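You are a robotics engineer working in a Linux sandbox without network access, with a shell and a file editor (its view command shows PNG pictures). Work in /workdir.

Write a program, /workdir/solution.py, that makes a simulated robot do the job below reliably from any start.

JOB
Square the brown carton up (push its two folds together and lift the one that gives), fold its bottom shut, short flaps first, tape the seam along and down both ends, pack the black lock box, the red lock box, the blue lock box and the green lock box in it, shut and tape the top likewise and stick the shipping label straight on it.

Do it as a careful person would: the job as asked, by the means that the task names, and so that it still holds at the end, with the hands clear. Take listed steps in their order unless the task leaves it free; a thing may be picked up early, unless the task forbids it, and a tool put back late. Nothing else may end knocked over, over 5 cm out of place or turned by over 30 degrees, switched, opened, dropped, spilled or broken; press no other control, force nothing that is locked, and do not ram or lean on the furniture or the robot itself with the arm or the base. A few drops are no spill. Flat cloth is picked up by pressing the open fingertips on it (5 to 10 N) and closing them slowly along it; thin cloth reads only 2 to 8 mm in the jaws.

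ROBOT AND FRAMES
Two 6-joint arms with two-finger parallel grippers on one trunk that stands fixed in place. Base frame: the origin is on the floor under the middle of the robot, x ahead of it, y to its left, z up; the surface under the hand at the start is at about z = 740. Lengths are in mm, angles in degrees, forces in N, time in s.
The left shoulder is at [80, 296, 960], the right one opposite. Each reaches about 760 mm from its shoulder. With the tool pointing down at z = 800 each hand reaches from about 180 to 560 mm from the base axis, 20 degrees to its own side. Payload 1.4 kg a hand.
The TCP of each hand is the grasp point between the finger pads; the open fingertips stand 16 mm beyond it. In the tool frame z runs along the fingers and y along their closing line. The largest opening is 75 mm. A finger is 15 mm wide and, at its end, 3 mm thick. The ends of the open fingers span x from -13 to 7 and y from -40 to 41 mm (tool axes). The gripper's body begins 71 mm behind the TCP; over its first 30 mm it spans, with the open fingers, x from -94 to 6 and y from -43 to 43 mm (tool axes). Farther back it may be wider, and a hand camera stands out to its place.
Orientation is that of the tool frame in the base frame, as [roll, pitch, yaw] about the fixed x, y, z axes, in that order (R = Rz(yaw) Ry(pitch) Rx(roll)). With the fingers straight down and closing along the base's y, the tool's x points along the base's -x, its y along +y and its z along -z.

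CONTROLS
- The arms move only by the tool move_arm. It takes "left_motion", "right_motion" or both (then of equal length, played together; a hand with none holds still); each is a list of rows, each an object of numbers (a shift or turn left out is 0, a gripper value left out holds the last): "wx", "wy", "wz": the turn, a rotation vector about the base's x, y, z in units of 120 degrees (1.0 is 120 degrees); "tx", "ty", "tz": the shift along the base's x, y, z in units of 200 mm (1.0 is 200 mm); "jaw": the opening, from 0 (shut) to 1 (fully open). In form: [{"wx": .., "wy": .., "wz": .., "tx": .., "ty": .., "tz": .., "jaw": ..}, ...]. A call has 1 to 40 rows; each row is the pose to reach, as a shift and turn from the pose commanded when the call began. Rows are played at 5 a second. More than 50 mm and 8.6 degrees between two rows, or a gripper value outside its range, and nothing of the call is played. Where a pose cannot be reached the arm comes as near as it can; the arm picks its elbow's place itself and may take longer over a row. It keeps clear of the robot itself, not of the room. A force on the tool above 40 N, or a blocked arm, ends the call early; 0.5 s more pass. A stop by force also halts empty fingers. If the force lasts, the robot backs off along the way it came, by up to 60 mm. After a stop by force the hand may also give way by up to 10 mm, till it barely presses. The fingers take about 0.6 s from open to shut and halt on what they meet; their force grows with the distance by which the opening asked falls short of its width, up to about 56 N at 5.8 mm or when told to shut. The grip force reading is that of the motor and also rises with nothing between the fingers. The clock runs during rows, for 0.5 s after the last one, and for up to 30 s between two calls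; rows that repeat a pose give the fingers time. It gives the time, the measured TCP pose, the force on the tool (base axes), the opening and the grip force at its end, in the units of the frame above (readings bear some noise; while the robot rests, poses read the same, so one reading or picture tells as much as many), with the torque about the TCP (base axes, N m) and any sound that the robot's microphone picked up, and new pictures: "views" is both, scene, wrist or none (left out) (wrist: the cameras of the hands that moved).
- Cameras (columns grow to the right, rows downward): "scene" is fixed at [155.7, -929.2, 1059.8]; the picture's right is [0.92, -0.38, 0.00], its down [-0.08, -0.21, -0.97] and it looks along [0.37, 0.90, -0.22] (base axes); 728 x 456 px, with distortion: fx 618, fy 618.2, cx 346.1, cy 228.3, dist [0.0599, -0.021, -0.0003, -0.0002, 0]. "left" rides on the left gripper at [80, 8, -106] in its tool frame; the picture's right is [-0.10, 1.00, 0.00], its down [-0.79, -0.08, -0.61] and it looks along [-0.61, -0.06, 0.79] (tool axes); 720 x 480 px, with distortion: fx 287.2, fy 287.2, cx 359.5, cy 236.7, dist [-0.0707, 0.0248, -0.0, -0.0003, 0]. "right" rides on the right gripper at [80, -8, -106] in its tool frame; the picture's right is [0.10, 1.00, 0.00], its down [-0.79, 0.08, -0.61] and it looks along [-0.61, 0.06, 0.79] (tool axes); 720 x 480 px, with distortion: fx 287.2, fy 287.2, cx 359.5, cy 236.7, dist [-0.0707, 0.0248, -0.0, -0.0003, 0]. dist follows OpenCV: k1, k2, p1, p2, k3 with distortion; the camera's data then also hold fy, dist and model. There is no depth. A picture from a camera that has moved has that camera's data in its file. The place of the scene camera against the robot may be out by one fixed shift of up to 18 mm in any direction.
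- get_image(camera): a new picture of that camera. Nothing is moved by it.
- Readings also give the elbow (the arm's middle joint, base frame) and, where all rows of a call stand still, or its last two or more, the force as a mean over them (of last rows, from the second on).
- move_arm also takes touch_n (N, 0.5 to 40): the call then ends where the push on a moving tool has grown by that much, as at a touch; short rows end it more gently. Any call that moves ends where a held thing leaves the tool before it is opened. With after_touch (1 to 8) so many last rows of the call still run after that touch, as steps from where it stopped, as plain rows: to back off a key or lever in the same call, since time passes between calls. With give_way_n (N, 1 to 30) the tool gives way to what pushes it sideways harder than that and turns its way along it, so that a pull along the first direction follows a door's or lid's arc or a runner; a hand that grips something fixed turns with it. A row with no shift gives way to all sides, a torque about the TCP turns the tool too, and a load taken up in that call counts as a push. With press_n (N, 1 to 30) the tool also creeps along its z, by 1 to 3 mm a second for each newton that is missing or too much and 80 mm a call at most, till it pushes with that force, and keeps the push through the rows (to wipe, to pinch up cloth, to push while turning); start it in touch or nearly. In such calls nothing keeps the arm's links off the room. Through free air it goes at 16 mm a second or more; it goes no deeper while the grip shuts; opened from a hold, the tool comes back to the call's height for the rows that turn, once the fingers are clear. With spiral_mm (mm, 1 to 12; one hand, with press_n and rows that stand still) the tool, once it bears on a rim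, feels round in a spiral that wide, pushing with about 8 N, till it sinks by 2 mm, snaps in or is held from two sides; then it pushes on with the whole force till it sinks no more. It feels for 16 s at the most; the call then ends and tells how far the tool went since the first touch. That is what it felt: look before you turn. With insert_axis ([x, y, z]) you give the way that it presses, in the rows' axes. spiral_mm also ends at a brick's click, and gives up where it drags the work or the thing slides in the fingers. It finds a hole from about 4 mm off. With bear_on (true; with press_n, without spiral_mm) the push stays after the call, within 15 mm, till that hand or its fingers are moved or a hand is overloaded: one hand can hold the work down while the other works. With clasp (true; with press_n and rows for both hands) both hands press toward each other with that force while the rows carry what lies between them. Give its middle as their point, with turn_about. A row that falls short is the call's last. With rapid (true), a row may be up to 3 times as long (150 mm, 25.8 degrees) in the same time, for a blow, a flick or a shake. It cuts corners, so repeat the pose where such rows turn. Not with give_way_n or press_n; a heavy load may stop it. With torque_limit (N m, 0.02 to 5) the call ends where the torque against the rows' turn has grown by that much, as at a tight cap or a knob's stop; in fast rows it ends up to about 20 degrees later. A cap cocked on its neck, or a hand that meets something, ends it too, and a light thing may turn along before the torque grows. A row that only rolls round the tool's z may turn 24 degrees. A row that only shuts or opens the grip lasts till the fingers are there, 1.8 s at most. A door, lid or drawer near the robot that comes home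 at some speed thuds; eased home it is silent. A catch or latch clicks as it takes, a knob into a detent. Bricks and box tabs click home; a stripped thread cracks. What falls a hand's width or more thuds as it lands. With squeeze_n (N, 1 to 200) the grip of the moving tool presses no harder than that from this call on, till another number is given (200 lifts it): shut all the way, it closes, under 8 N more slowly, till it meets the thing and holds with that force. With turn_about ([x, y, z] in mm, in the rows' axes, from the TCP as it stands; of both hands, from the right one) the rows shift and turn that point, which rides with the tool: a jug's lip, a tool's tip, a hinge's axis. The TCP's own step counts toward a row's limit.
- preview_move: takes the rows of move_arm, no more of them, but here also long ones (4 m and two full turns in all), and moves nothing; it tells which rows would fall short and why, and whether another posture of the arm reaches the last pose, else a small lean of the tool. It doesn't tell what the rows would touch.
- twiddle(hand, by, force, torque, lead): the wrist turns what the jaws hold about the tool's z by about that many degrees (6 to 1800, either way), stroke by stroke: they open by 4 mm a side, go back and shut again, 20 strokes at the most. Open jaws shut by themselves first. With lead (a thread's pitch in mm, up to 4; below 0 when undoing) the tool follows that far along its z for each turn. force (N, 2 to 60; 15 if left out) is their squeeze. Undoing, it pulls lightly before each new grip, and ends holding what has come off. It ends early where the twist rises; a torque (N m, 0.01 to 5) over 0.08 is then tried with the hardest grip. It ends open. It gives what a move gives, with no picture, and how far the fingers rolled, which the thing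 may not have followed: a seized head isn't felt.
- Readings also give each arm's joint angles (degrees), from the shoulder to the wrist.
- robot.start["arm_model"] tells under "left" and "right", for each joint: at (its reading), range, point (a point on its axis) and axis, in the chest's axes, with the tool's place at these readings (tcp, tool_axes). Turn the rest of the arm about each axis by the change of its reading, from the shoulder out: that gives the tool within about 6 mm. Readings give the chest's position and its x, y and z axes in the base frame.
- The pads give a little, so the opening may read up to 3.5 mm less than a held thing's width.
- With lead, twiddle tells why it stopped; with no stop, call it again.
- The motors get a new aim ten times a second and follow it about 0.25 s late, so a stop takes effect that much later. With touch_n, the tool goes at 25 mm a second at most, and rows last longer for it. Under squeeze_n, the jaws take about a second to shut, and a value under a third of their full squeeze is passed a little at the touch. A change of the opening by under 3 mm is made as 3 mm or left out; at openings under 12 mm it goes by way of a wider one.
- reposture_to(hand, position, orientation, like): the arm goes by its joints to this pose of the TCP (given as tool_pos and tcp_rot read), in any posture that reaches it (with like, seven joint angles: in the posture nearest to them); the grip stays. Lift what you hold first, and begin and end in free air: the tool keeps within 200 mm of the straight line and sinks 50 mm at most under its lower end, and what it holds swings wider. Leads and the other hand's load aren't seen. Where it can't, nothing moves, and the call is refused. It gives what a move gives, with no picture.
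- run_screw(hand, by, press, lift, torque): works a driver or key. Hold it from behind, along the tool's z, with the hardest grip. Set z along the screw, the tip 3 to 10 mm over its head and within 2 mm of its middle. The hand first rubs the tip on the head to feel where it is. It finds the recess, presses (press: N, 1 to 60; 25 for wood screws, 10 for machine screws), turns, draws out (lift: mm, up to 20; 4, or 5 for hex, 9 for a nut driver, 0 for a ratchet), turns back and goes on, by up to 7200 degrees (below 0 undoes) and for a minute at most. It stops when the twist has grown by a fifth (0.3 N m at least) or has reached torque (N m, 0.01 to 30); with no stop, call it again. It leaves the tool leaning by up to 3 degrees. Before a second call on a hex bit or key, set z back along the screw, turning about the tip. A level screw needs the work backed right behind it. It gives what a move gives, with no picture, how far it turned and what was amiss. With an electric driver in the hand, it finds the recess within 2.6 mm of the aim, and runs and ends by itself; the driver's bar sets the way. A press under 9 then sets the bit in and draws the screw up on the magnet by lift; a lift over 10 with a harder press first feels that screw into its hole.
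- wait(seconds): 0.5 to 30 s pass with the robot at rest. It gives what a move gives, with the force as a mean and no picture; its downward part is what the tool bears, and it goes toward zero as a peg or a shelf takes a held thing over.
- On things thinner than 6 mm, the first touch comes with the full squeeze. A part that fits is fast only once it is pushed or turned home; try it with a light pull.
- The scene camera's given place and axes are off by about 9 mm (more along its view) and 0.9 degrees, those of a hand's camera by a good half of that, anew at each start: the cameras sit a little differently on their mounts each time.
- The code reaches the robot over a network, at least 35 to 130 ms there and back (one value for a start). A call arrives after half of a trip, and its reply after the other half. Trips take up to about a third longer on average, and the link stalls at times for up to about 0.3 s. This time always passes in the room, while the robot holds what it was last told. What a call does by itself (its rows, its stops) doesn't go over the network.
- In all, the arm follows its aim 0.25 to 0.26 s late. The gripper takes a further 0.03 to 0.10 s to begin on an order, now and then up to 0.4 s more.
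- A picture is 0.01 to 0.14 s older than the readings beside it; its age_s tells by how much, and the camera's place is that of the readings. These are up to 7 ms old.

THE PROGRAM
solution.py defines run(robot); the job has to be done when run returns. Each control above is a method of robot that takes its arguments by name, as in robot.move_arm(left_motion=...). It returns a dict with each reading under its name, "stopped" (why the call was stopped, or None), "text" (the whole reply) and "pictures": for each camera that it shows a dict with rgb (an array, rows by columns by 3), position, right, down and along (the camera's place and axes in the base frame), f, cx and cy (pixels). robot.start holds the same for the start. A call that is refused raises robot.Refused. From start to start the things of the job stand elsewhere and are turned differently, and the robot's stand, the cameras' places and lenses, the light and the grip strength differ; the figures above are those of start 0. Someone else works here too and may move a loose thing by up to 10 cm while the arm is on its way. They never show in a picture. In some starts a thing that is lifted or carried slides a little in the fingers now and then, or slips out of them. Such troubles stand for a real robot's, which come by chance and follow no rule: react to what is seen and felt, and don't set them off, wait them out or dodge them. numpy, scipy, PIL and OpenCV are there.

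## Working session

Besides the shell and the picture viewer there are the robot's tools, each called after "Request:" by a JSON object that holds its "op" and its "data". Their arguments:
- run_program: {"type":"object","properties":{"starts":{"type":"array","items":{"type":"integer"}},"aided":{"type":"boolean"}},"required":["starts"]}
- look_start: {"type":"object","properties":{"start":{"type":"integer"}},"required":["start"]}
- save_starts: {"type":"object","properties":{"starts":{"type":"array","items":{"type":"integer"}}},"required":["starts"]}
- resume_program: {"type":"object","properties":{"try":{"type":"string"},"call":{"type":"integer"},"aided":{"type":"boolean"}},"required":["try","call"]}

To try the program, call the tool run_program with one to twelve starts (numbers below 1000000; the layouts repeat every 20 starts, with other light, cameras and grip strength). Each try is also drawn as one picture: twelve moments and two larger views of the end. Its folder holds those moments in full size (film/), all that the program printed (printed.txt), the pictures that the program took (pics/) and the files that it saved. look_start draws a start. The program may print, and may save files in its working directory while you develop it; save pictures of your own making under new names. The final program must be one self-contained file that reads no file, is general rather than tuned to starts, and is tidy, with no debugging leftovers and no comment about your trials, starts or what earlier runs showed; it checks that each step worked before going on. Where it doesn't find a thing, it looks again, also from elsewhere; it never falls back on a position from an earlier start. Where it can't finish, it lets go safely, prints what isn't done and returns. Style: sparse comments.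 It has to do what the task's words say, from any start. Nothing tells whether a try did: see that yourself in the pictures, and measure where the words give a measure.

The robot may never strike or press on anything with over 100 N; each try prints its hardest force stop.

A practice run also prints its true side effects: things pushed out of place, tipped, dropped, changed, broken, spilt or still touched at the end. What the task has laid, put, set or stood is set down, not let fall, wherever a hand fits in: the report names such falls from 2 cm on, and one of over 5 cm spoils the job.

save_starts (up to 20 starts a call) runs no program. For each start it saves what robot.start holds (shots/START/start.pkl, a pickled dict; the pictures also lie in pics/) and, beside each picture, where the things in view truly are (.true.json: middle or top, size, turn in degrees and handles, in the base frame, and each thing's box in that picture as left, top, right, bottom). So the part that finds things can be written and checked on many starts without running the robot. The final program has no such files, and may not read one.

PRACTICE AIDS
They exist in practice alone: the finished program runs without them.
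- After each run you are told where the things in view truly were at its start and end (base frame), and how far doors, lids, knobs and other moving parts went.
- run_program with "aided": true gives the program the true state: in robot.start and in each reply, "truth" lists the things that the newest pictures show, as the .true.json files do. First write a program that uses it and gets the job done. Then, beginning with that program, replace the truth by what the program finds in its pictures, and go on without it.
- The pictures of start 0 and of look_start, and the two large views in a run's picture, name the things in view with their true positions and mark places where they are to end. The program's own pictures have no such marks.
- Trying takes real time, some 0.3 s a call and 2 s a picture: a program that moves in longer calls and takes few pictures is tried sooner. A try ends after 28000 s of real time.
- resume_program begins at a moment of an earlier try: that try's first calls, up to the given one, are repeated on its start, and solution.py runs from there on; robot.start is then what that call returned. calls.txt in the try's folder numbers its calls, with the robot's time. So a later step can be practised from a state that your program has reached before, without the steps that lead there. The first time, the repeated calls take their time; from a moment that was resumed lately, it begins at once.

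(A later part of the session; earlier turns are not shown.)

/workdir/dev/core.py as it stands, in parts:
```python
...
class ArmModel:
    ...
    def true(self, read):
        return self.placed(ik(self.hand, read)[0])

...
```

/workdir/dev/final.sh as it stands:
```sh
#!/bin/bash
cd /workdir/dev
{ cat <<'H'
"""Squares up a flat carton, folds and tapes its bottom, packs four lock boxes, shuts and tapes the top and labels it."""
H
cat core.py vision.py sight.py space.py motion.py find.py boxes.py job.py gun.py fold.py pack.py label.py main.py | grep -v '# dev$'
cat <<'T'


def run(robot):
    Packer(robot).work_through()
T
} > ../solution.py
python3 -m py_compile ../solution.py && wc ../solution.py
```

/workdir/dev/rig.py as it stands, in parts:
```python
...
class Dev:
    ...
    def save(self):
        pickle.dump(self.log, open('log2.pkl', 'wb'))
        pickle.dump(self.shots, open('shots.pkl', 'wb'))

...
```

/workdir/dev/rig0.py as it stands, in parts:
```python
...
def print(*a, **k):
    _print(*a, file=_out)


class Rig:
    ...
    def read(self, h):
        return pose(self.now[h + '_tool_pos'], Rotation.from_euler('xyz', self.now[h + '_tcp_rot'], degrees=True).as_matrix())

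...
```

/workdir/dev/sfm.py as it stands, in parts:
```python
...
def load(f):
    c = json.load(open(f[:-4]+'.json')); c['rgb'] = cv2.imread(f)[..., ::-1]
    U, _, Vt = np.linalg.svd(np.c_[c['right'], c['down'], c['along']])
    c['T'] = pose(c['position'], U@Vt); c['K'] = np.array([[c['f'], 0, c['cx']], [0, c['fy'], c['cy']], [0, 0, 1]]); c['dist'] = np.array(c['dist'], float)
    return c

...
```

View /workdir/runs/093_start288/film.png

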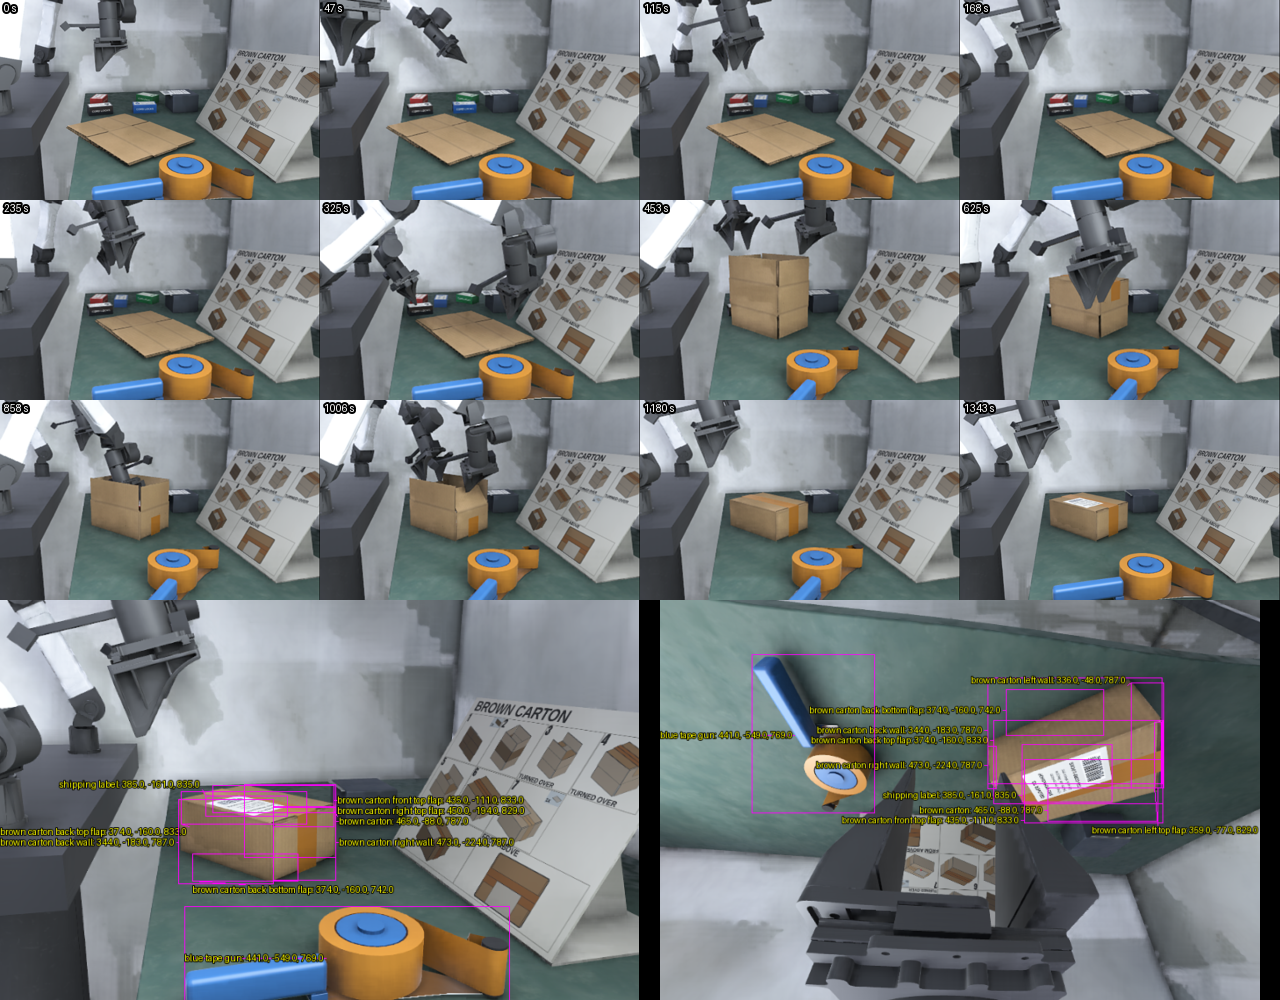

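```bash
cd /workdir; cat dev/gun.py dev/fold.py
```

```text
ROLLER, GUN_MASS = np.array([148., -53.5, 30.]), .44
TAPE_DEPTH, STEADY_WIDTH = 62, 36
WORK_GRIP = pose([-47, -19, 24], facing(0, 25, 0, 180))
GUN_BALLS = np.array([[35 + 38 * np.cos(a), 7 + 38 * np.sin(a), z, 18] for a in np.arange(0, 6.2, .63) for z in (17, 43)] +
                     [[x, -19, 29, 20] for x in (-135, -105, -75, -45)] +
                     [[x, y, z, 13] for x, y in ((148, -53.5), (126, -37), (104, -25)) for z in (13, 30, 47)])
GUN_MIDDLE, GUN_TAIL = np.array([20., -8, 28]), np.array([-132., -19, 30])
GUN_TOUCHES = np.array([[x, -19 + 10 * s, 30, *s * Y] for x in (-130, -85) for s in (1, -1)] +
                       [[*[35, 7, 28] + 55 * heading(a), *heading(a)] for a in (70, 110, 150, 250, 280)] + [[105, -49, 14, *heading(-100)]])


def gun_on(S, along, up, lean):
    """The gun with its roller's axle at a place over the seam S, leaning forward from the upright."""
    along, up, lean = np.broadcast_arrays(along, up, np.asarray(lean, float))
    return S @ pose(np.stack([along, 0 * along, up], -1), turn(Y, lean) @ np.array([[0, -1, 0], [0, 0, 1], [-1, 0, 0.]])) @ pose(-ROLLER)


def gun_ways(F, grip):
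    T = F @ grip
    return np.stack([T @ pose(-65 * Z), T, shifted(T, 35 * Z)], -3)


def flip_way(F):
    """The hand's way that lifts the overturned gun at F by its tail, swings it through and lays it over its nose; and where it then lies."""
    rise, Q = np.radians([68, 52, 36, 20, 6]), F @ inv(OVERTURNED) @ pose(apply(OVERTURNED, GUN_TAIL) * [1, 1, 0])
    along, up = np.r_[-5, 0, 0, 0, 60, 284 * np.cos(rise) - 50, 220], np.r_[86, 21, 170, 325, 310, 284 * np.sin(rise), 95]
    way = pose(np.c_[along, 0 * along, up], facing(0, np.r_[5, 5, 26, 48, np.linspace(20, 12, 7)]))
    return Q[..., None, :, :] @ way, Q @ pose(232 * X, turn(Z, 180)) @ pose(-GUN_TAIL * [1, 1, 0])


class GunJob(Job):
    gun_used = False

    def grasp_gun(self, way, squeeze=200):
        """Shuts the fingers on the handle at way[1]. False where the gun is no longer where it was, or is missed."""
        there = self.arrive({'right': way[0]}, self.find_gun, jaw={'right': 50})
        self.home = self.home if self.gun_used else self.gun
        if not there:
            return False
        self.go(right=way[1], speed=70, hold=1)
        self.stay('right', jaw={'right': 0}, hold=4, squeeze_n=squeeze, views='wrist')
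        if not 18 < self.right.width < 26:
            self.stay('right', jaw={'right': 50}, hold=2)
            self.go(right=way[0], speed=100)
            return False
        self.gun_used = True
        return True

    def take_gun(self, grip):
        way, arm = gun_ways(self.gun, grip), self.right
        if not self.grasp_gun(way):
            return False
        self.grip, self.carrying = grip, 'gun'
        self.seat = self.gun_seat()
        arm.hold(grip, GUN_BALLS, GUN_MIDDLE, GUN_MASS)
        arm.point = apply(inv(grip), ROLLER)
        self.blocks = {name: b for name, b in self.blocks.items() if not name.startswith('gun')}
        self.go(right=way[2], speed=60, hold=1)
        return True

    def gun_seat(self):
        """Where the hand's camera sees the gun, against its place in the fingers."""
        F = self.right.now @ inv(self.grip)
        seen = GUN.carried(self.seen(False), F, [8, .5, 6, .5, .3, .5], [[x, 0, z, 0, 0, 0] for x in (0, -10, 10) for z in (0, -8)])[0]
        print('   in hand gun', (inv(F) @ seen)[:3, 3])  # dev
        self.show_gun()  # dev
        return (inv(F) @ seen)[:3, 3]

    def lay_gun(self, F):
        way = gun_ways(F, self.grip)
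        self.travel(right=way[2], hold=1)
        if self.right.width < 15:
            raise Failed('the tape gun has left the fingers')
        self.go(right=way[1], speed=40)
        self.put_gun(F)
        self.release('right', 50)
        self.go(right=way[0], speed=100)
        self.find_gun()

    def flip_gun(self):
        """Turns the overturned gun right side up: it pivots in a light grip, and is held fast only while it is swung."""
        (way, goal), arm = flip_way(self.gun), self.right
        print('flip', self.count, placing(self.gun))  # dev
        if not self.grasp_gun(way, 15):
            return
        arm.hold(pose(), NOTHING, 0 * Z, GUN_MASS)
        with suppress(Stopped):
            self.go(right=way[2:4], speed=70, spin=20, hold=4)
            self.show_gun(False)  # dev
            self.stay('right', jaw={'right': 0}, hold=2)
            self.go(right=way[4], speed=60, spin=20, hold=2)
            self.show_gun(False)  # dev
            self.go(right=way[5], speed=30)
            self.show_gun(False)  # dev
        self.put_gun(goal)
        arm.drop()
        if arm.width > 15:
            self.stay('right', jaw={'right': 0}, hold=2, squeeze_n=15)
            self.go(right=way[6:10], speed=70, hold=1)
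            self.show_gun(False)  # dev
            self.release('right', 50)
            self.go(right=way[10], speed=100)
        self.find_gun()

    def gun_room(self, F):
        """How far the gun at these places stays from other things and the work place, and inside the table's edge."""
        P = apply(F[..., None, :, :], GUN_BALLS[::2, :3])
        room, edge = np.min([block_gap(P, 18, *b) for b in [self.zone, *self.besides('gun')]], 0), self.on_table(P)
        return np.where((edge[..., :10].min(-1) > 20) & (edge.min(-1) > -30), room, -1)

    def handy(self, F, least=20):
        """Those of the places at which the gun is out of the way and can be taken for work or, overturned, be flipped; best first."""
        room, ways = self.gun_room(F), gun_ways(F, WORK_GRIP)
        if self.overturned:
            ways, goals = flip_way(F)
            room = np.minimum(room, self.gun_room(goals))
        bonus = np.minimum(room, 70) / 10 - norm(F[:, :3, 3] - self.home[:3, 3], axis=1) / 60
        return F[room > least][[i for score, i in self.ranked('right', ways[room > least], ('gun', 'table'), 50, bonus[room > least])]]

    def gun_places(self):
        x, y, yaw = combinations(np.arange(100, 561, 20), np.arange(-680, -329, 20), np.arange(-60, 121, 10))
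        F = pose(np.c_[x, y, 0 * x + TABLE], turn(Z, yaw))
        return self.handy(F @ pose(R=turn(Z, -90)) @ OVERTURNED if self.overturned else F)

    def move_gun(self, places):
        x, tilt, roll = np.transpose([(-70, 0, 0), (-66, 15, 0), (-64, 30, 0), (-64, 44, 0), (-47, 25, 180), (-47, 10, 180), (-47, -5, 180), (-50, -20, 180)])
        grips = pose(np.c_[x, 0 * x - 19, 0 * x + 24], facing(0, tilt, 0, roll))
        if self.overturned:
            grips = pose([-12, -38, 56], turn(X, 180)) @ shifted(grips, -12 * X * (tilt == 0)[:, None])
        holds = lambda F: np.reshape(self.ranked('right', gun_ways(F, grips), ('gun', 'table'), 50, -np.abs(tilt) / 10), (-1, 2))
        for attempt in range(8):
            found = holds(self.gun)
            k, j = combinations(np.arange(len(found)), np.arange(len(places)))
            score, i = found[k, 0], found[k, 1].astype(int)
            best = len(k) and self.ranked('right', gun_ways(places[j], grips[i]), ('gun', 'table'), 50, score - j / 10, count=20)
            if best:
                n = best[0][1]
                print('move gun', placing(places[j[n]]), x[i[n]], tilt[i[n]], roll[i[n]], best[0][0])  # dev
                if self.take_gun(grips[i[n]]):
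                    return self.lay_gun(places[j[n]])
                continue
            worth = lambda F: 20 + holds(F)[:, 0].max(initial=-20) - abs(norm(apply(F, [-100, -19, 0])[:2] - [60, -300]) - 330) / 4
            touches = GUN_TOUCHES if self.overturned else GUN_TOUCHES[:-1]
            plan = len(places) and self.plan_nudge('gun', self.gun, GUN_MIDDLE, GUN_BALLS, touches, [40, 80, 140], worth, min(worth(self.gun), 10) - 5 * self.doubt)
            if not plan:
                break
            self.gun_used = True
            self.nudge(plan, self.put_gun, self.find_gun)
        raise Failed('the tape gun cannot be moved')

    def topple_gun(self):
        """Tips the gun off its edge, onto its back if there is room."""
        F = self.gun
        middle = [35, 7, 29] + 35 * F[2, :3]
        touches = np.array([[*middle + 27 * out, *out] for out in (Z, -Z)])
        plan = self.plan_nudge('gun', F, middle, GUN_BALLS, touches, [70], lambda G: (F - G)[:3, 3] @ F[:3, 2] / 5, -99)
        self.nudge(plan, self.put_gun, self.find_gun) if plan else self.find_gun()

    def right_gun(self):
        for attempt in range(8):
            if self.gun[2, 2] > .5:
                return
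            self.park('left')
            if not self.overturned:
                self.topple_gun()
            elif len(self.handy(self.gun[None], 5)):
                self.flip_gun()
            else:
                self.move_gun(self.gun_places())
        raise Failed('the tape gun does not lie right side up')

    def ready_gun(self):
        """Shifts the gun on the table where it is in the way or the hand cannot take it for work as it lies."""
        self.right_gun()
        found = self.ranked('right', gun_ways(self.gun, WORK_GRIP)[None], ('gun', 'table'), 50)
        if not found or found[0][0] < 4 or self.gun_room(self.gun) < -5:
            self.move_gun(self.gun_places())

    def return_gun(self):
        x, y, yaw = combinations([0, -12, 12], [0, -12, 12], [0, -10, 10])
        order = np.argsort(np.abs(x) + np.abs(y) + np.abs(yaw))
        for attempt in range(3):
            self.right_gun()
            if near(self.gun, self.home, 25, 15):
                return
            self.move_gun((self.home @ pose(np.c_[x, y, 0 * x], turn(Z, yaw)))[order])
        raise Failed('the tape gun is not back in its place')

    def fetch_gun(self):
        """Brings the gun to the start of the seam. Where it slides in the fingers on the way, it is laid down and taken anew."""
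        self.seam = self.carton @ pose((TALL / 2 + 2) * Z, turn(Z, 90))
        for attempt in range(6):
            self.ready_gun()
            if self.take_gun(WORK_GRIP):
                self.travel(right=gun_on(self.seam, -160, -55, 0) @ self.grip, hold=1, views='wrist')
                if self.right.width < 15:
                    raise Failed('the tape gun has left the fingers')
                if norm(self.gun_seat() - self.seat) < 4.5:
                    return
                self.lay_gun(self.gun)
        raise Failed('the tape gun cannot be taken')

    def roll(self, s, z, lean, force, give=0., speed=35, **options):
        """One step of the gun's roller round the carton. Contact shifts the surface's place by up to give, the readings correct the drift."""
        S, force, held = self.seam, np.asarray(force, float), self.left.tip
        change = np.abs(force - self.right.push @ S[:3, :3]) @ [1, 0, .5]
        counter = np.array([-.7 * force[0], -apply(inv(S), held)[1] / 130 * abs(force[0]), -20])
        self.go(left=self.left.goal, right=gun_on(S @ pose(self.bias + self.trim), s, z, lean) @ self.grip, speed=speed, spin=15, hold=1,
                rows=int(change), push={'right': S[:3, :3] @ force, 'left': S[:3, :3] @ counter}, **options)
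        self.seam = S @ pose((self.left.tip - held) @ S[:3, 0] * X)
        err = apply(inv(self.seam), self.right.tip) - [s, 0, z] - self.bias
        if norm(err) < 25:
            self.bias = np.clip(self.bias + np.clip(err, -give, give) * (force != 0), -14, 14)
            self.trim = np.clip(self.trim - .6 * err * (force == 0), -12, 12)
        self.state(self.count, s, z, round(lean), 'F', self.right.exerted() @ S[:3, :3], 'err', err, 'bias', self.bias, 'trim', self.trim, 'slid', apply(inv(self.carton), self.seam[:3, 3])[1].round(1))  # dev
        self.sounds += [word for word in str(self.reply.get('heard')).split(', ') if word in ('rip', 'snap')]
        return err

    def steady(self, rights):
        """The left fingertips, spread so that it cannot spin, press the carton down beside the seam, clear of these poses of the right hand."""
        along, azimuth, tilt, roll = combinations([60, 72, 84], np.arange(90, 141, 10), [30, 40, 45, 50, 55], [0, 180])
        T = self.seam @ tip_at(np.c_[along, 0 * along - 55, 0 * along], facing(azimuth, tilt, 0, roll))
        ways = shifted(T[:, None], np.array([30, 0])[:, None] * Z)
        found = self.ranked('left', ways, 'carton', STEADY_WIDTH, -tilt / 6)
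        if not found:
            raise Failed('the carton cannot be steadied')
        score, i = np.array(found).T
        i = i.astype(int)
        with self.left.supposing(push=-20 * Z), self.right.supposing(push=0 * Z):
            gap = np.min([self.arm_gap(T[i], right[None], (STEADY_WIDTH, None)) for right in rights], 0)
        k = np.argmax(np.minimum(gap, 16) + score / 2)
        print('steady', gap[k], score[k], along[i[k]], azimuth[i[k]], tilt[i[k]], roll[i[k]])  # dev
        self.go(left=shifted(self.left.goal, 25 * Z), push={'left': 0 * Z}, speed=50)
        self.travel(left=ways[i[k], 0], jaw={'left': STEADY_WIDTH})
        self.go(left=shifted(T[i[k]], 2 * Z), speed=50)
        self.go(left=T[i[k]], speed=5, push={'left': -14 * Z})
        self.state(self.count, 'steady', self.left.exerted(), apply(inv(self.seam), self.left.tip))  # dev

    def tape(self, last):
        """Up one end, along the seam and down the other, where leaning back brings the blade onto the tape.
        The end counts as taped where the strip is whole, or is the last one."""
        self.bias, self.trim, self.sounds = -4.5 * Z, np.zeros(3), []
        self.roll(-140, -TAPE_DEPTH, 0, 0 * X)
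        self.roll(-134, -TAPE_DEPTH, 0, 0 * X)
        self.roll(-127, -TAPE_DEPTH, 0, 1.5 * X, 8)
        for z, give in ((-TAPE_DEPTH, 3), (-45, 1), (-28, 1)):
            self.roll(-125, z, 0, 5.5 * X, give)
        begun, self.sounds = 'rip' in self.sounds, []
        if self.roll(-125, -11, 0, 5.5 * X)[0] < 10:
            self.roll(-126, -10, 1, 0 * X)
            self.roll(-124, 20, 2, 0 * X)
            self.roll(-100, 20, 4, 0 * X)
            self.roll(-98, 13, 5, -2 * Z, 8)
        stops = np.array([-98, -75, -50, -35, -20, 10, 40, 70, 96])
        leans = np.interp(stops, [-100, -20, 100], [5, 10, 39])
        gaps = self.arm_gap(self.left.goal[None], gun_on(self.seam, stops, 12, leans) @ self.grip)
        for k, (s, lean) in enumerate(zip(stops, leans)):
            if k == np.clip(np.argmax(gaps < 8), 3, 5):
                self.steady(gun_on(self.seam @ pose(self.bias + self.trim), [60, 108, 134, 125, 128], [12, 17, 5, -62, -62], [30, 42, 45, 47, 31]) @ self.grip)
            self.roll(s, 12, lean, -6 * Z, 2)
        self.roll(108, 17, 42, 0 * X)
        self.bias[0] = 0
        for attempt in range(3):
            self.roll(135, 14, 44, 0 * X)
            if self.roll(136, -11, 46, 0 * X)[2] < 10:
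                break
            self.seam, self.trim[2] = self.seam @ pose(10 * X), 0
        self.roll(126, -11, 47, -1.5 * X, 8)
        for z in (-11, -28):
            self.roll(125, z, 47, -6 * X, 2)
        whole, self.sounds = begun and 'snap' not in self.sounds and len(self.sounds) > 6, []
< truncated lines 274-302 >
...shing a flap through these angles with the shut fingertips, or both spread along it, and how good each is."""
        inward, sideways, roll, change = combinations(np.arange(-40, 41, 10), [0] if both else np.arange(-45, 46, 15),
                                                      np.arange(0, 360, 180 if both else 30), [0, .5])
        lean = 1 - change[:, None] * np.clip(angles / angles[-1], 0, 1)
        R = turn(Y, inward[:, None] * lean) @ turn(X, sideways[:, None] * lean) @ (DOWN @ turn(Z, roll))[:, None]
        ways = self.on_flap(side, angles, along, self.carton[:3, :3] @ turn(Z, side) @ R)
        ways[:, 0, 2, 3] += 45
        self.info = np.c_[inward, sideways, roll, change]  # dev
        return ways, -np.abs(inward - 25 + angles[2]) / 6 - np.abs(sideways) / 15

    def foot_ways(self, side):
        """Ways of pressing both short flaps down with the long edge of the fingers, leaving room for one long flap."""
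        lean, way_round, skew, x = combinations(np.arange(-40, 41, 10), [90, -90], [-20, -10, 0, 10, 20], [-10, -20, -30])
        R = turn(Y, lean) @ turn(Z, way_round + skew) @ DOWN @ turn(Y, 34)
        feet = self.carton @ pose(R=turn(Z, side)) @ tip_at(x[:, None] * X + (TALL / 2 - 8) * Z, R, FOOT)
        return shifted(feet[:, None], np.array([95, 45, 0, 0, 0, 0, 30, 95])[:, None] * Z), -np.abs(lean) / 10 - np.abs(skew) / 10

    def pinch_ways(self, side):
        """Ways of taking a flap by a corner, turning it inward and letting it go."""
        end, y, swing, roll = combinations([1, -1], [70, 80, 90, 98], np.arange(30, 81, 10), [90, -90])
        grips = pose(np.c_[0 * y, end * y, 0 * y + 56], turn(X, -end * swing) @ DOWN @ turn(Z, roll))
        ways = self.carton @ flap_pose(side, np.maximum(np.r_[0, PINCH_STEPS, PINCH_STEPS[2]], min(self.flaps[side], 45))) @ grips[:, None]
        ways[:, [0, -1]] = ways[:, [0, -1]] @ pose(-65 * Z)
        self.pinfo = np.c_[end, y, swing, roll]  # dev
        return ways, -np.abs(y - 80) / 10

    def hold_ways(self, side):
        """Ways of pressing the last flap down and holding both, a finger on either side of the seam."""
        tilt, way_round, y = combinations(np.arange(20, 61, 5), [90, -90], [40, 50, 60, 70, 80])
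        R = self.carton[:3, :3] @ turn(-X, tilt) @ turn(Z, way_round) @ DOWN
        tips = apply(self.carton @ flap_pose(side, HOLD_STEPS), [3.5, 0, 55]) - (HOLD_WIDTH / 2 + 1.5) * self.carton[:3, :3] @ heading(side)
        tips[0, 2] += 45
        self.hinfo = np.c_[tilt, way_round, y]  # dev
        return tip_at(tips + y[:, None, None] * self.carton[:3, 1], R[:, None], [0, 0, 15]), -np.abs(tilt - 45) / 10 - y / 3

    def bear(self, side, angle, force):
        return -force * (self.carton @ flap_pose(side, angle))[:3, 0]

    def plan_short(self, folding):
        """The ways of these hands on their short flaps, and that of a hand with no flap left to its wall."""
        ways, ranks = {}, {}
        for h, side in SHORT_SIDES.items():
            ways[h], bonus = self.flap_ways(side, SHORT_STEPS, 0, h == 'left')
            if h not in folding:
                ways[h] = shifted(ways[h][:, np.minimum(np.arange(len(SHORT_STEPS)), 2)], -72 * Z)
            ranks[h] = self.ranked(h, ways[h], (*SHORT_FLAPS, f'carton wall {side}') if h not in folding else SHORT_FLAPS, SPREAD * (h == 'left'), bonus, count=60)
        score, i, j = self.pair(ways, ranks, (SPREAD, 0))
        if i is None:
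            raise Failed('no room to fold the short flaps')
        print('short', folding, score, self.info[j])  # dev
        return {'left': ways['left'][i], 'right': ways['right'][j]}

    def flap_lag(self, h, side, angle):
        """By how many degrees the fingertips on a flap trail this angle."""
        x, y, z = apply(inv(self.carton @ flap_pose(side, angle)), apply(self.arms[h].now, [-1.5, 0, 12]))
        return np.degrees(np.arctan2(x - 6, z))

    def push_short(self, h, ways):
        """One hand pushes its flap over, harder where that lags; the other bears against the opposite wall and feels where it is."""
        K, brace, side, force, k = self.carton, self.other(h), SHORT_SIDES[h], 5., 3
        for step in range(18):
            push = self.bear(side, SHORT_STEPS[k], force)
            self.go(**{h: self.carton @ inv(K) @ ways[h][k], brace.hand: ways[brace.hand][k]}, speed=45,
                    push={h: push, brace.hand: -push * [1, 1, 0]}, hold=1 + 15 * (k == len(SHORT_STEPS) - 1))
            self.put_carton(shifted(K, -(brace.lag @ K[:3, 1]) * K[:3, 1]), self.flaps.values(), self.below)
            lag = self.flap_lag(h, side, SHORT_STEPS[k])
            self.state(self.count, SHORT_STEPS[k], 'lag', round(lag), round(force, 1), (self.carton - K)[:3, 3], self.left.exerted(), self.right.exerted())  # dev
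            force, k = np.clip(force + lag / 6, 2.5, 9), k + (lag < 9)
            if k == len(SHORT_STEPS):
                break
        return {hand: self.carton @ inv(K) @ way if hand == h else way for hand, way in ways.items()}, k - 1

    def fold_short(self, folding):
        """Both short flaps are pushed over at once, so that the forces cancel; spread fingers keep the walls square."""
        for attempt in range(4):
            self.set_up()
            ways = self.plan_short(folding)
            at = lambda k: {h: ways[h][k] for h in HANDS}
            if self.arrive(at(0), self.find_carton, jaw={'left': SPREAD, 'right': 0}):
                break
        else:
            raise Failed('the carton does not stay in its place')
        self.go(**at(1), speed=80)
        self.go(**at(2), speed=40)
        if len(folding) == 1:
            ways, k = self.push_short(*folding, ways)
        else:
            for k, force in enumerate((4.5, 4.5, 4.5, 3.5, 2.5, 2.5, 2.5), 3):
                push = {h: self.bear(side, SHORT_STEPS[k], force) for h, side in SHORT_SIDES.items()}
                self.go(**at(k), speed=45, push=push, hold=1 + 15 * (k == len(SHORT_STEPS) - 1))
                self.state(self.count, SHORT_STEPS[k], self.left.exerted(), self.right.exerted())  # dev
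        self.go(**at([k - 1, k - 2, max(k - 3, 1)]), speed=70, push={h: 0 * Z for h in HANDS})
        self.go(**{h: self.above(h, 60) if h in folding else ways[h][0] for h in HANDS})
        self.set_flaps(0, 70, 0, 70)
        self.inspect_carton(False)

    def plan_long(self):
        """The long flap that goes first, the left hand's way with it, and the right hand's way onto the short flaps."""
        options, flaps = [], dict(self.flaps)
        for side in [side for side in (0, 180) if flaps[180 - side] < flaps[side] + 18]:
            (ways, bonus), (feet, ease) = self.pinch_ways(side), self.foot_ways(side)
            swept = [block(self.carton @ flap_pose(180 - side, a), [-2, -LONG / 2, 0], [2, LONG / 2, FLAP]) for a in range(10, 91, 10)]
            gap = np.min([block_gap(*self.left.balls(ways[:, 5], 4), *b) for b in swept], 0)
            ways, bonus = ways[gap > 3], (bonus + np.minimum(gap, 12) - 12)[gap > 3]
            self.pinfo = np.c_[self.pinfo, gap][gap > 3]  # dev
            self.set_flaps(-5, 98, -5, 98)
            ranks = {'left': self.ranked('left', ways, ('carton inside', f'carton flap {side:03}'), 4, bonus, most=6, count=80)}
            self.set_flaps(*np.roll([42, 90, -10, 90], side // 90))
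            ranks['right'] = self.ranked('right', feet, SHORT_FLAPS, 0, ease, most=8, count=40)
            self.set_flaps(*flaps.values())
            score, i, j = self.pair({'right': feet, 'left': ways[:, [0, 1, 1, 2, 3, 4, 4, 4]]}, ranks)
            if i is not None:
                options.append((score, side, ways[i], feet[j]))
                print('   pinch', side, round(score, 1), self.pinfo[i], [round(s, 1) for s, k in ranks['left'] if k == i])  # dev
        if not options:
            raise Failed('no room to fold the long flaps')
        print('long', [o[:2] for o in options])  # dev
        return max(options, key=lambda o: o[0])[1:]

    def fold_long(self):
        """The right hand keeps the short flaps down while the left turns a long one over them; then the last one follows."""
        for attempt in range(4):
            self.set_up()
            side, pinch, foot = self.plan_long()
            if self.arrive({'left': pinch[0], 'right': foot[0]}, self.find_carton, jaw={'right': 0, 'left': 30}):
                break
        else:
            raise Failed('the carton does not stay in its place')
        self.right.point = FOOT
        self.go(left=pinch[1], right=foot[1], speed=60)
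        self.go(left=pinch[1], right=foot[2], speed=40, push={'right': -4 * Z}, jaw={'left': 0}, squeeze_n=40, hold=2)
        self.state(self.count, 'foot', self.right.exerted(), self.left.width)  # dev
        crease = inv(self.left.now) @ self.carton @ flap_pose(side, 0)
        crease[1, 3] = 0
        self.go(left=pinch[2:5], spin=20, push={'left': -3 * Z}, hold=1)
        if not 1 < self.left.width < 6:
            raise Failed('the first long flap is not in the fingers')
        self.go(right=foot[-1], speed=80, push={'right': 0 * Z})
        self.right.point = TIP
        self.go(left=pinch[5], spin=20, hold=1)
        self.state(self.count, 'turned')  # dev
        self.set_flaps(*np.roll([45, 88, 0, 88], side // 90))
        self.follow_pinch(side, crease)
        way, hold = self.plan_last(side)
        self.push_last(side, way, pinch, crease)
        if not self.taped:
            self.draw_square(180 - side)
        self.go(left=pinch[4:2:-1], spin=25, push={'left': 0 * Z})
        self.stay('left', jaw={'left': 26}, hold=2)
        self.go(left=pinch[7], speed=60)
        self.state(self.count, 'let go')  # dev
        self.set_flaps(*np.roll([28, 90, 90, 90], side // 90))
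        self.hold_shut(side, self.carton @ hold)
        self.go(right=self.above('right', 60), push={'right': 0 * Z})
        self.state(self.count, 'held', self.left.exerted())  # dev

    def plan_last(self, side):
        """In the carton's frame: the right fingertips' way on the flap opposite, and the left ones' way to hold both down."""
        other = 180 - side
        ways, bonus = zip(*[self.flap_ways(other, LONG_STEPS, y * (1 - other / 90)) for y in (-5, -20, -35)])
        ways, bonus = np.concatenate(ways), np.concatenate([b - 2 * k for k, b in enumerate(bonus)])
        ranks = {'right': self.ranked('right', ways, SHORT_FLAPS + (f'carton flap {other:03}', f'carton wall {other}'), 0, bonus, False, 8, 120)}
        holds, bonus = self.hold_ways(side)
        ranks['left'] = self.ranked('left', holds, 'carton', HOLD_WIDTH, bonus)
        score, i, j = self.pair({'left': holds, 'right': ways[:, [-1] * len(HOLD_STEPS)]}, ranks, (HOLD_WIDTH, 0))
        if i is None:
            raise Failed('no room to fold the last flap')
        print('last', score, self.hinfo[i], self.info[j % len(self.info)], j // len(self.info))  # dev
        return inv(self.carton) @ ways[j], inv(self.carton) @ holds[i]

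    def follow_pinch(self, side, crease):
        """Takes the carton's place from the crease of the flap in the left fingers."""
        C = self.left.now @ crease
        K = place([*C[:2, 3], bearing(C[:3, 1]) - 90 - side], self.carton[2, 3]) @ pose(-WIDE / 2 * heading(side))
        self.put_carton(K, self.flaps.values(), self.below)

    def push_last(self, side, way, pinch, crease):
        """The fingertips stay a little ahead of the flap. Where it lags they press harder, and the first flap is rocked to free it."""
        last, force, k, stuck = 180 - side, 7., 3, 0
        self.travel(right=self.carton @ way[0])
        self.go(right=self.carton @ way[1], speed=80)
        self.go(right=self.carton @ way[2], speed=40)
        for step in range(16):
            push = self.bear(last, LONG_STEPS[k], force)
            self.go(left=pinch[(5, 5, 4, 6, 6, 4)[stuck % 6]], right=self.carton @ way[k], speed=45, spin=20,
                    push={'right': push, 'left': -push * [1, 1, 0] - 3 * Z}, hold=1)
            self.follow_pinch(side, crease)
            lag = self.flap_lag('right', last, LONG_STEPS[k])
            self.state(self.count, LONG_STEPS[k], 'lag', round(lag), round(force, 1), placing(self.carton), self.left.exerted(), self.right.exerted())  # dev
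            force = np.clip(force + lag / 6, 6, 11)
            k, stuck = (k + 1, 0) if lag < 8 else (k, stuck + 1)
            if k == len(way):
                return self.stay('right', push={'right': -10 * Z})
        raise Failed('the last flap does not fold')

    def draw_square(self, side):
        """The fingertips on the last flap draw its wall along until the corners are square."""
        skew = np.radians(np.clip(self.shear + .5, -1.8, 1.8)) * WIDE * (side / 90 - 1)
        along = np.sign(skew) * self.carton[:3, 1]
        before = (self.right.tip - self.left.tip) @ along
        for step in range(6 * (abs(skew) > 1)):
            self.go(right=shifted(self.right.goal, 4 * along), rows=2, hold=1)
            self.state(self.count, 'draw', round(skew, 1), round((self.right.tip - self.left.tip) @ along - before, 1))  # dev
            if (self.right.tip - self.left.tip) @ along - before > abs(skew):
                break

    def hold_shut(self, side, way):
        self.travel(left=way[0], jaw={'left': HOLD_WIDTH})
        self.go(left=way[1:3], speed=60)
        for k, force in enumerate((3.5, 6, 6.5), 3):
            self.go(left=way[k], speed=45, push={'left': self.bear(side, HOLD_STEPS[k], force)})
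            self.state(self.count, self.left.exerted())  # dev
        self.go(left=way[-1], speed=30, push={'left': -15 * Z}, hold=2)

    def press_shut(self):
        """Presses both long flaps down where they have been folded before."""
        width = np.clip(WIDE + 30 - 2 * FLAP * np.sin(np.radians(min(self.flaps[0], self.flaps[180]))), HOLD_WIDTH, 75)
        ways, bonus = self.hold_ways(0)
        ways = shifted(ways[:, -1:], np.array([75, 35, 0])[:, None] * Z)
        found = self.ranked('left', ways, 'carton', width, bonus)
        if not found:
            raise Failed('the carton is out of reach')
        way = ways[found[0][1]]
        self.travel(left=way[0], jaw={'left': width})
        self.go(left=way[1], speed=40, push={'left': -4 * Z})
        self.go(left=way[2], speed=30, push={'left': -15 * Z}, hold=2)

    def fold(self):
        """Ends with the left hand holding the upper end shut."""
        if min(self.flaps[0], self.flaps[180]) > 42:
            self.press_shut()
        else:
            for attempt in range(3):
                folding = [h for h, side in SHORT_SIDES.items() if self.flaps[side] < 52]
                if folding and max(self.flaps[0], self.flaps[180]) < 20:
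                    self.fold_short(folding)
            self.fold_long()
        self.set_flaps(*SHUT)
        self.find_carton(hands=('right',))
        if not self.shut:
            raise Failed('the flaps are not down')
```

```bash
cd /workdir; grep -n "fell short" runs/093_start288/out.txt; n=$(grep -n "fell short" runs/093_start288/out.txt | cut -d: -f1); sed -n "$((n-14)),$((n+30))p" runs/093_start288/out.txt | sed -E 's/([0-9]\.[0-9][0-9])[0-9]{3,}/\1/g; s/\. / /g; s/ +/ /g' | cut -c1-230; sed -n '/whole, self.sounds/,$p' dev/gun.py
```

```text
519:Trouble with folding and taping the top: an arm fell short of its aim
 485 126 -11 47 F [-0.9 0.1 -0.1] err [-7.9 4.9 0.7] bias [-7.9 0 -5.5] trim [ 0.3 -1.2 -0.5] slid 2.3 K [ 405.5 -136.3 787.3] yaw 37.9 bb=90 bt=90 fb=90 ft=90 lb=90 lt=90 rt=90
#486 t=1136.9 (1543) | l [399.5 -44.7 842.7] err [-4.5 -3.5 7.8] F [ -4.2 2.7 -22 ] w 35.5 | r [334.8 -34 817.8] err [ 1.1 4.5 -0.1] F [ 3 -5.6 -0.9] w 21.9 heard: rip
 486 125 -11 47 F [-6.2 1.1 -0.9] err [ 2.6 -4.8 -0.6] bias [-5.9 0 -5.5] trim [ 0.3 1.7 -0.2] slid 2.8 K [ 405.5 -136.3 787.3] yaw 37.9 bb=90 bt=90 fb=90 ft=90 lb=90 lt=90 rt=90
#487 t=1138.3 (1545) | l [399.6 -44.6 842.7] err [-4.4 -3.4 7.9] F [ -4.2 2.7 -22 ] w 35.5 | r [333.4 -34.4 804.3] err [3.6 3.9 2.9] F [ 1.3 -5.6 -0.3] w 21.9 heard: rip
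 487 125 -28 47 F [-5.2 2.4 -0.3] err [ 1.1 -3.5 2.8] bias [-4.8 0 -5.5] trim [ 0.3 3.8 -1.8] slid 2.8 K [ 405.5 -136.3 787.3] yaw 37.9 bb=90 bt=90 fb=90 ft=90 lb=90 lt=90 rt=90
 488 125 -45 47 F [-5.5 1.7 -0.5] err [-0.2 0.2 1.3] bias [-5 0 -5.5] trim [ 0.3 3.6 -2.6] slid 2.8 K [ 405.5 -136.3 787.3] yaw 37.9 bb=90 bt=90 fb=90 ft=90 lb=90 lt=90 rt=90
#489 t=1141.1 (1551) | l [399.6 -44.6 842.7] err [-4.3 -3.4 7.9] F [ -4.2 2.7 -22 ] w 35.5 | r [328.7 -40.1 767 ] err [ 0.9 -1.2 2.1] F [ 2.7 -2.8 -0.8] w 21.9 heard: rip, snap, rip
 489 125 -62 47 F [-3.8 -0.4 -0.8] err [-1.3 3.7 -0.5] bias [-6.4 0 -5.5] trim [ 0.3 1.4 -2.3] slid 2.8 K [ 405.5 -136.3 787.3] yaw 37.9 bb=90 bt=90 fb=90 ft=90 lb=90 lt=90 rt=90
#490 t=1142.7 (1554) | l [401 -44.4 843.3] err [-3 -3.2 8.4] F [ -3.6 2 -22.3] w 35.5 | r [330.5 -36.9 765 ] err [ 0.1 1.6 -0.2] F [ 3.5 -4.2 -1 ] w 21.9 heard: rip
 490 125 -62 41 F [-5.5 -0.2 -1 ] err [ 2 0.4 -2.5] bias [-6.4 0 -5.5] trim [ 0.3 1.2 -0.8] slid 2.1 K [ 405.5 -136.3 787.3] yaw 37.9 bb=90 bt=90 fb=90 ft=90 lb=90 lt=90 rt=90
#491 t=1144.1 (1556) | l [400.1 -44.6 842.8] err [-3.9 -3.5 8 ] F [ -3.6 2.2 -22.2] w 35.5 | r [328.4 -35.2 766.2] err [-1.9 2.9 -0.5] F [ 5.7 -3.9 -2.8] w 21.9 heard: snap
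 491 126 -62 36 F [-6.6 -2.1 -2.8] err [ 3.2 1 -1.3] bias [-6.4 0 -5.5] trim [ 0.3 0.6 -0 ] slid 2.5 K [ 405.5 -136.3 787.3] yaw 37.9 bb=90 bt=90 fb=90 ft=90 lb=90 lt=90 rt=90
 492 135 -62 36 F [0.5 1.1 0.8] err [ 1.1 0.3 -1.8] bias [-6.4 0 -5.5] trim [-0.4 0.4 1 ] slid 1.6 K [ 405.5 -136.3 787.3] yaw 37.9 bb=90 bt=90 fb=90 ft=90 lb=90 lt=90 rt=90
#498 t=1161.2 (1580) | r [ 437.1 -580.3 763 ] err [ 6.8 1.7 12.3] F [ 0 0.2 -4.1] w 49.8 right hand out of reach, approached as far as the arm can: row 1 (row 1: the arm can't take that pose from this posture; short by 0.0 mm and 
Trouble with folding and taping the top: an arm fell short of its aim
TROUBLE at 499
 inspect 505 [(0.91, 3210), (0.48, 1722), (0.51, 1928), (0.75, 3199)] (array([ 406.5, -135.6, 37.8, -0.1, 87.6, 89.9, 87.6, 89.5]), 0.91, 3219.23, False, 2)
 K [ 405.5 -136.5 787.2] yaw 37.9 bb=90 bt=90 ft=90 lb=90 lt=90 rt=90 rw=90
STEP 7 folding and taping the top 506 1179.9 138
 found 507 carton [ 406 -133.6 787.5] 37.7 shear 0.1 [87 90 87 89.] [(0.9, 3015)] err [-1.1 0.9 0.3 -0 ]
 K [ 405.5 -136.5 787.2] yaw 37.9 bb=90 bt=90 ft=90 lb=90 lt=90 rt=90 rw=90
sealed 2 True
STEP 8 labelling 507 1183.2 138
label 8.83 15 -10 1
 MOVED 513 shipping label [23 0 85.] 0 43
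 label 513 0.1 (array([-340.7, -0.3, 70 ]), 53.2, 43, array([ 33., 107.])) F [ 1.2 -1 1 ]
 label 514 0.1 (array([-0.2, 24 , 65 ]), 0.2, 37, array([32., 99.])) F [-0 0.6 -0.3]
 in hand label [ 1 -1.4 -0.3] 1.0 352
 stays [0.3 0.1 0.3] 0.87 824
 found 515 carton [ 406 -133.6 787.5] 37.7 shear 0.1 [87 90 87 89.] [(0.87, 824)] err [-1.1 0.9 0.3 -0 ]
 K [ 405.5 -136.5 787.2] yaw 37.9 bb=90 bt=90 ft=90 lb=90 lt=90 rt=90 rw=90
dabs 29.5 10 0 90
 label 517 0.1 (array([-0.8, 11.8, 10 ]), 0.2, 1, array([ 0., 21.])) F [ 0 0.5 -0.5]
 stuck [0.3 7.9 0.2] [(1.0, 384)]
 label 547 10.2 (array([-1.1, 8.2, 0 ]), 0.2, 0, array([0., 0.])) F [ 0 0.1 -0.5]
dabs 29.5 10 0 90
 label 595 10.2 (array([-1.1, 8.2, 0 ]), 0.2, 0, array([0., 0.])) F [-0.1 0.3 -2.1]
STEP 9 putting the tape gun back 595 1313.8 141
move gun [ 441.4 -545.9 4.2] -70 0 0 30.0
 stays [ 8.7 3.5 -1.8] 0.8 563
 found 597 blue tape gun [ 451.2 -532.3 48.8] [(0.98, 1165)] err [-0.8 3.8 -0.1] 
move gun [ 441.4 -545.9 4.2] -70 0 0 30.0
 stays [-0.9 -0.8 -0.3] 0.78 565
 found 598 blue tape gun [ 451.2 -532.3 48.8] [(0.78, 565)] err [-0.8 3.8 -0.1] 
 in hand gun [-9.8 0.1 1.8]
        whole, self.sounds = begun and 'snap' not in self.sounds and len(self.sounds) > 6, []
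        for z in (-45, -TAPE_DEPTH):
            self.roll(125, z, 47, -6 * X, 2)
        whole &= 'rip' in self.sounds
        for s, lean in ((125, 41), (126, 36), (128, 31)):
            self.roll(s, -TAPE_DEPTH, lean, -5 * X)
            if self.sounds[-1:] == ['snap']:
                break
        self.taped += bool(whole) or last
        self.roll(135, -TAPE_DEPTH, lean, 0 * X)
        self.go(right=gun_on(self.seam, [160, 160], [-55, 40], [38, 25]) @ self.grip)
        self.go(left=self.above('left', 30), push={'left': 0 * Z}, speed=60)
```

```bash
cd /workdir; for s in 280 284 288 291 293 299 283 281 282 286 292 294; do echo -n "$s: "; grep -A1 -E "^#.*heard: .*snap" runs/093_start$s/out.txt | grep -v "^--" | sed -E 's/^#([0-9]+) .*heard: (.*)$/[\2]/; s/^ *([0-9]+) (-?[0-9]+) (-?[0-9]+) ([0-9]+) F.*/(\2,\3,\4)/' | cut -c1-40 | paste -sd' '; done; grep -E "^#498" runs/093_start288/out.txt | cut -c150-500; ls v | head -50
```

```text
280: [snap] (126,-62,36) [rip, snap, rip] (-125,-45,0) [snap, rip] (125,-62,47) [snap] (126,-62,36)
284: [snap] (125,-62,41) [snap, rip] (-125,-28,0) [rip, snap, rip] (125,-62,47) [snap] (126,-62,36)
288: [snap] (126,-62,36) [rip, snap, rip] (-125,-45,0) [rip, snap, rip] (125,-62,47) [snap] (126,-62,36)
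291: [snap] (125,-62,41) [rip, snap, rip] (-125,-45,0) [rip, snap, rip] (125,-62,47) [snap] (126,-62,36)
293: [snap] (126,-62,36) [rip, snap, rip] (-125,-45,0) [snap, rip] (125,-62,47) [snap] (126,-62,36)
299: [snap] (125,-62,41) [rip, snap, rip] (-125,-45,0) [snap] (125,-28,47) [snap]   found 428 blue tape gun [ 168.1 -624.3 [snap, rip] (-125,-28,0) [snap, rip] (125,-62,47) [snap] (126,-62,36)
283: [snap] (125,-62,41) [snap, rip] (-125,-28,0) [snap, rip] (125,-62,47) [snap] (125,-62,41)
281: [snap] (126,-62,36) [snap, rip] (-125,-28,0) [rip, snap, rip] (125,-62,47) [snap] (126,-62,36)
282: [snap] (126,-62,36) [rip, snap, rip] (-125,-45,0) [rip, snap, rip] (125,-62,47) [snap] (126,-62,36)
286: [snap] (126,-62,36) [rip, snap, rip] (-125,-45,0) [snap, rip] (125,-62,47) [snap] (126,-62,36)
292: [snap] (125,-62,41) [rip, snap, rip] (-125,-45,0) [rip, snap, rip] (125,-62,47) [snap] (126,-62,36)
294: [snap] (126,-62,36) [rip, snap, rip] (-125,-45,0) [rip, snap, rip] (125,-62,47) [snap] (126,-62,36)
can: row 1 (row 1: the arm can't take that pose from this posture; short by 0.0 mm and 3.0 degrees)
m.png
n.png
s0.png
scenes0.png
scenes12.png
scenes16.png
scenes4.png
scenes8.png
sl227.txt
sl229.txt
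sl230.txt
sl232.txt
sl234.txt
sl235.txt
sl237.txt
```

```bash
cd /workdir; ls runs | head -100 | paste -sd' ' | cut -c1-600; ls shots | head -30 | paste -sd' '; ls start0/pics; ls *.md dev/*.md notes* 2>/dev/null; python3 - <<'E'
from PIL import Image
im=Image.open('start0/pics/000_scene.png'); print(im.size)
E
ls shots/8/pics 2>/dev/null
```

```text
002_start0 003_start1 004_start0 004_start1 004_start11 005_start1 006_start1 007_start1 008_start1 009_start1 010_start1 011_start1 012_start1 013_start1 014_start1 015_start1 016_start1 017_start1 018_start1 019_start1 020_start1 021_start1 022_start1 023_start1 024_start1 025_start1 026_start1 027_start0 027_start2 027_start3 028_start0 028_start2 028_start3 029_start0 030_start1 031_start0 032_start0 033_start0 034_start0 035_start0 036_start0 037_start0 038_start0 039_start0 040_start0 041_start0 042_start0 043_start0 044_start0 045_start0 046_start0 047_start0 048_start0 049_start0 050_s
0 1 10 11 12 13 14 15 16 17 18 19 2 3 4 5 6 7 8 9
000_left.json
000_left.png
000_right.json
000_right.png
000_scene.json
000_scene.png
(728, 456)
000_left.json
000_left.png
000_left.true.json
000_right.json
000_right.png
000_right.true.json
000_scene.json
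000_scene.png
000_scene.true.json
```

```bash
cd /workdir; python3 - <<'E'
from PIL import Image
import json,glob
best=[]
for f in glob.glob('shots/*/pics/*.true.json'):
    d=json.load(open(f))
    items=d if isinstance(d,list) else d.get('things',d)
    for t in (items if isinstance(items,list) else []):
        if 'leaflet' in str(t.get('name')):
            b=t.get('box'); best.append(((min(b[2],728)-b[0])*(b[3]-b[1]),f,b))
best.sort(reverse=True); print(best[:4])
a,f,b=best[0]
im=Image.open(f.replace('.true.json','.png')).crop([int(v) for v in b]); im=im.resize((im.width*3,im.height*3),Image.LANCZOS); im.save('v/m.png'); print(im.size)
E
```

```text
[(121056, 'shots/11/pics/000_right.true.json', [-20, 87, 292, 475]), (108544, 'shots/19/pics/000_right.true.json', [-21, 59, 235, 483]), (46872, 'shots/11/pics/000_scene.true.json', [118, -9, 335, 207]), (38779, 'shots/19/pics/000_left.true.json', [-21, 242, 136, 489])]
(936, 1164)
```

View /workdir/v/m.png

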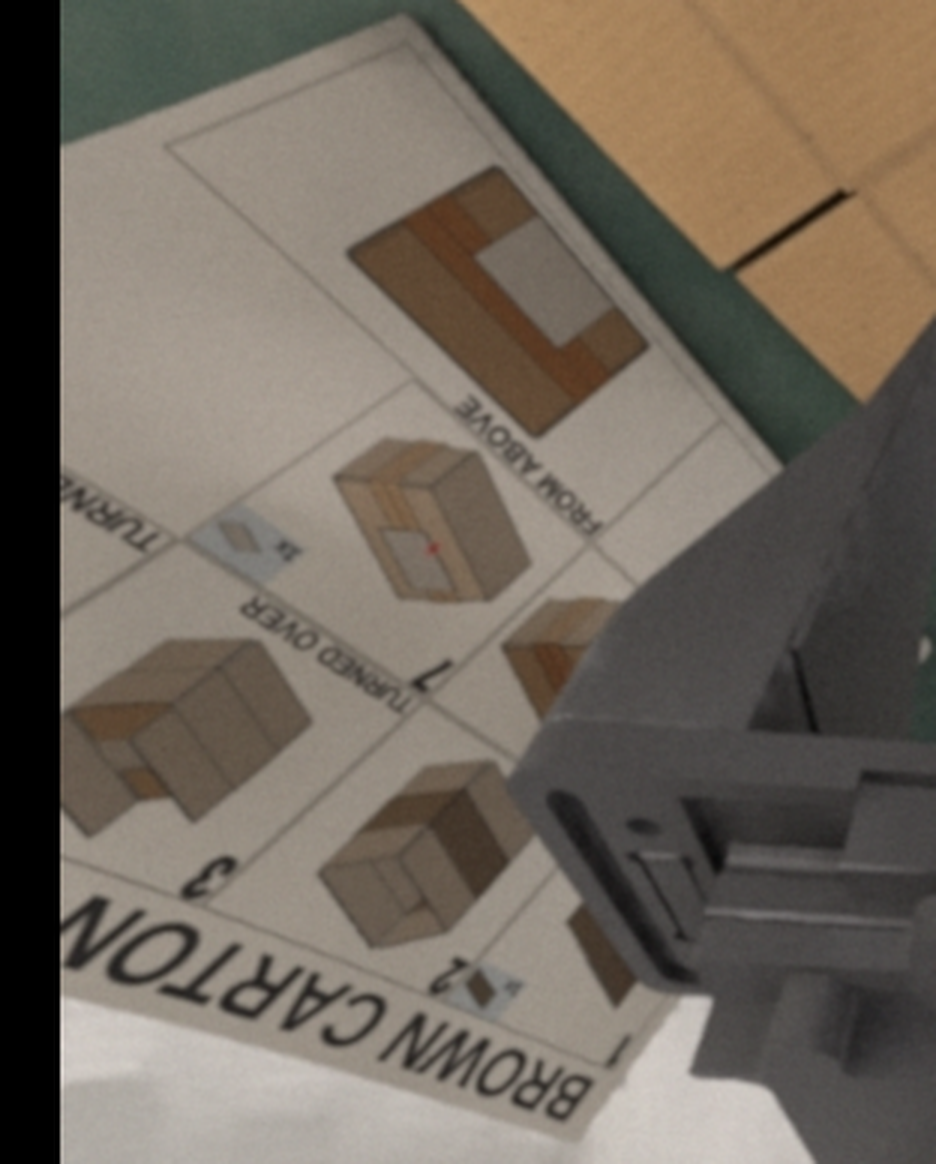

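```bash
cd /workdir; dev/final.sh; grep -n "print(\|open(\|pickle\|import \|#" solution.py | cut -c1-170; python3 - <<'E'
import ast,re,collections
s=open('/workdir/solution.py').read(); t=ast.parse(s)
words=collections.Counter(re.findall(r'[A-Za-z_]\w*',s))
defs=[n.name for n in ast.walk(t) if isinstance(n,(ast.FunctionDef,ast.ClassDef))]
glob=[x.id for n in t.body if isinstance(n,ast.Assign) for tg in n.targets for x in ast.walk(tg) if isinstance(x,ast.Name)]
print('unused defs',[d for d in defs+glob if words[d]<2])
st={n.attr for n in ast.walk(t) if isinstance(n,ast.Attribute) and isinstance(n.ctx,ast.Store)}
ld={n.attr for n in ast.walk(t) if isinstance(n,ast.Attribute) and isinstance(n.ctx,ast.Load)}
print('attrs never read',st-ld)
selfld={n.attr for n in ast.walk(t) if isinstance(n,ast.Attribute) and isinstance(n.value,ast.Name) and n.value.id=='self' and isinstance(n.ctx,ast.Load)}
cls={x.id for c in t.body if isinstance(c,ast.ClassDef) for n in c.body if isinstance(n,ast.Assign) for tg in n.targets for x in ast.walk(tg) if isinstance(x,ast.Name)}
print('self attrs undefined',selfld-st-set(defs)-cls)
for f in ast.walk(t):
    if isinstance(f,ast.FunctionDef):
        S={n.id for n in ast.walk(f) if isinstance(n,ast.Name) and isinstance(n.ctx,ast.Store)}|{a.arg for a in f.args.args}
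        L={n.id for n in ast.walk(f) if isinstance(n,ast.Name) and isinstance(n.ctx,ast.Load)}
        u=S-L-{'self','attempt','score','step','retry'}
        if u: print(f.name,u)
print(max(map(len,s.splitlines())))
E
```

```text
  2717  18463 142652 ../solution.py
2:from contextlib import contextmanager, suppress
3:from functools import cached_property, partial
5:import numpy as np
6:import cv2
7:from scipy.optimize import least_squares
8:from scipy.spatial.transform import Rotation
2617:            print('The label is not straight.')
2703:                    print(f'Trouble with {name}: {reason}')
2713:                return print('Not done: ' + ', '.join(name for name, step in steps[k:]))
unused defs ['run', 'rays']
attrs never read set()
self attrs undefined {'__dict__'}
feature_tracks {'_'}
table_outline {'_', 'count'}
__init__ {'_'}
search {'n'}
fit {'_'}
take_stock {'length'}
find_flat {'share', 'length'}
inspect_carton {'share', 'length'}
nudge_box {'i'}
flap_lag {'y'}
found {'length'}
164
```

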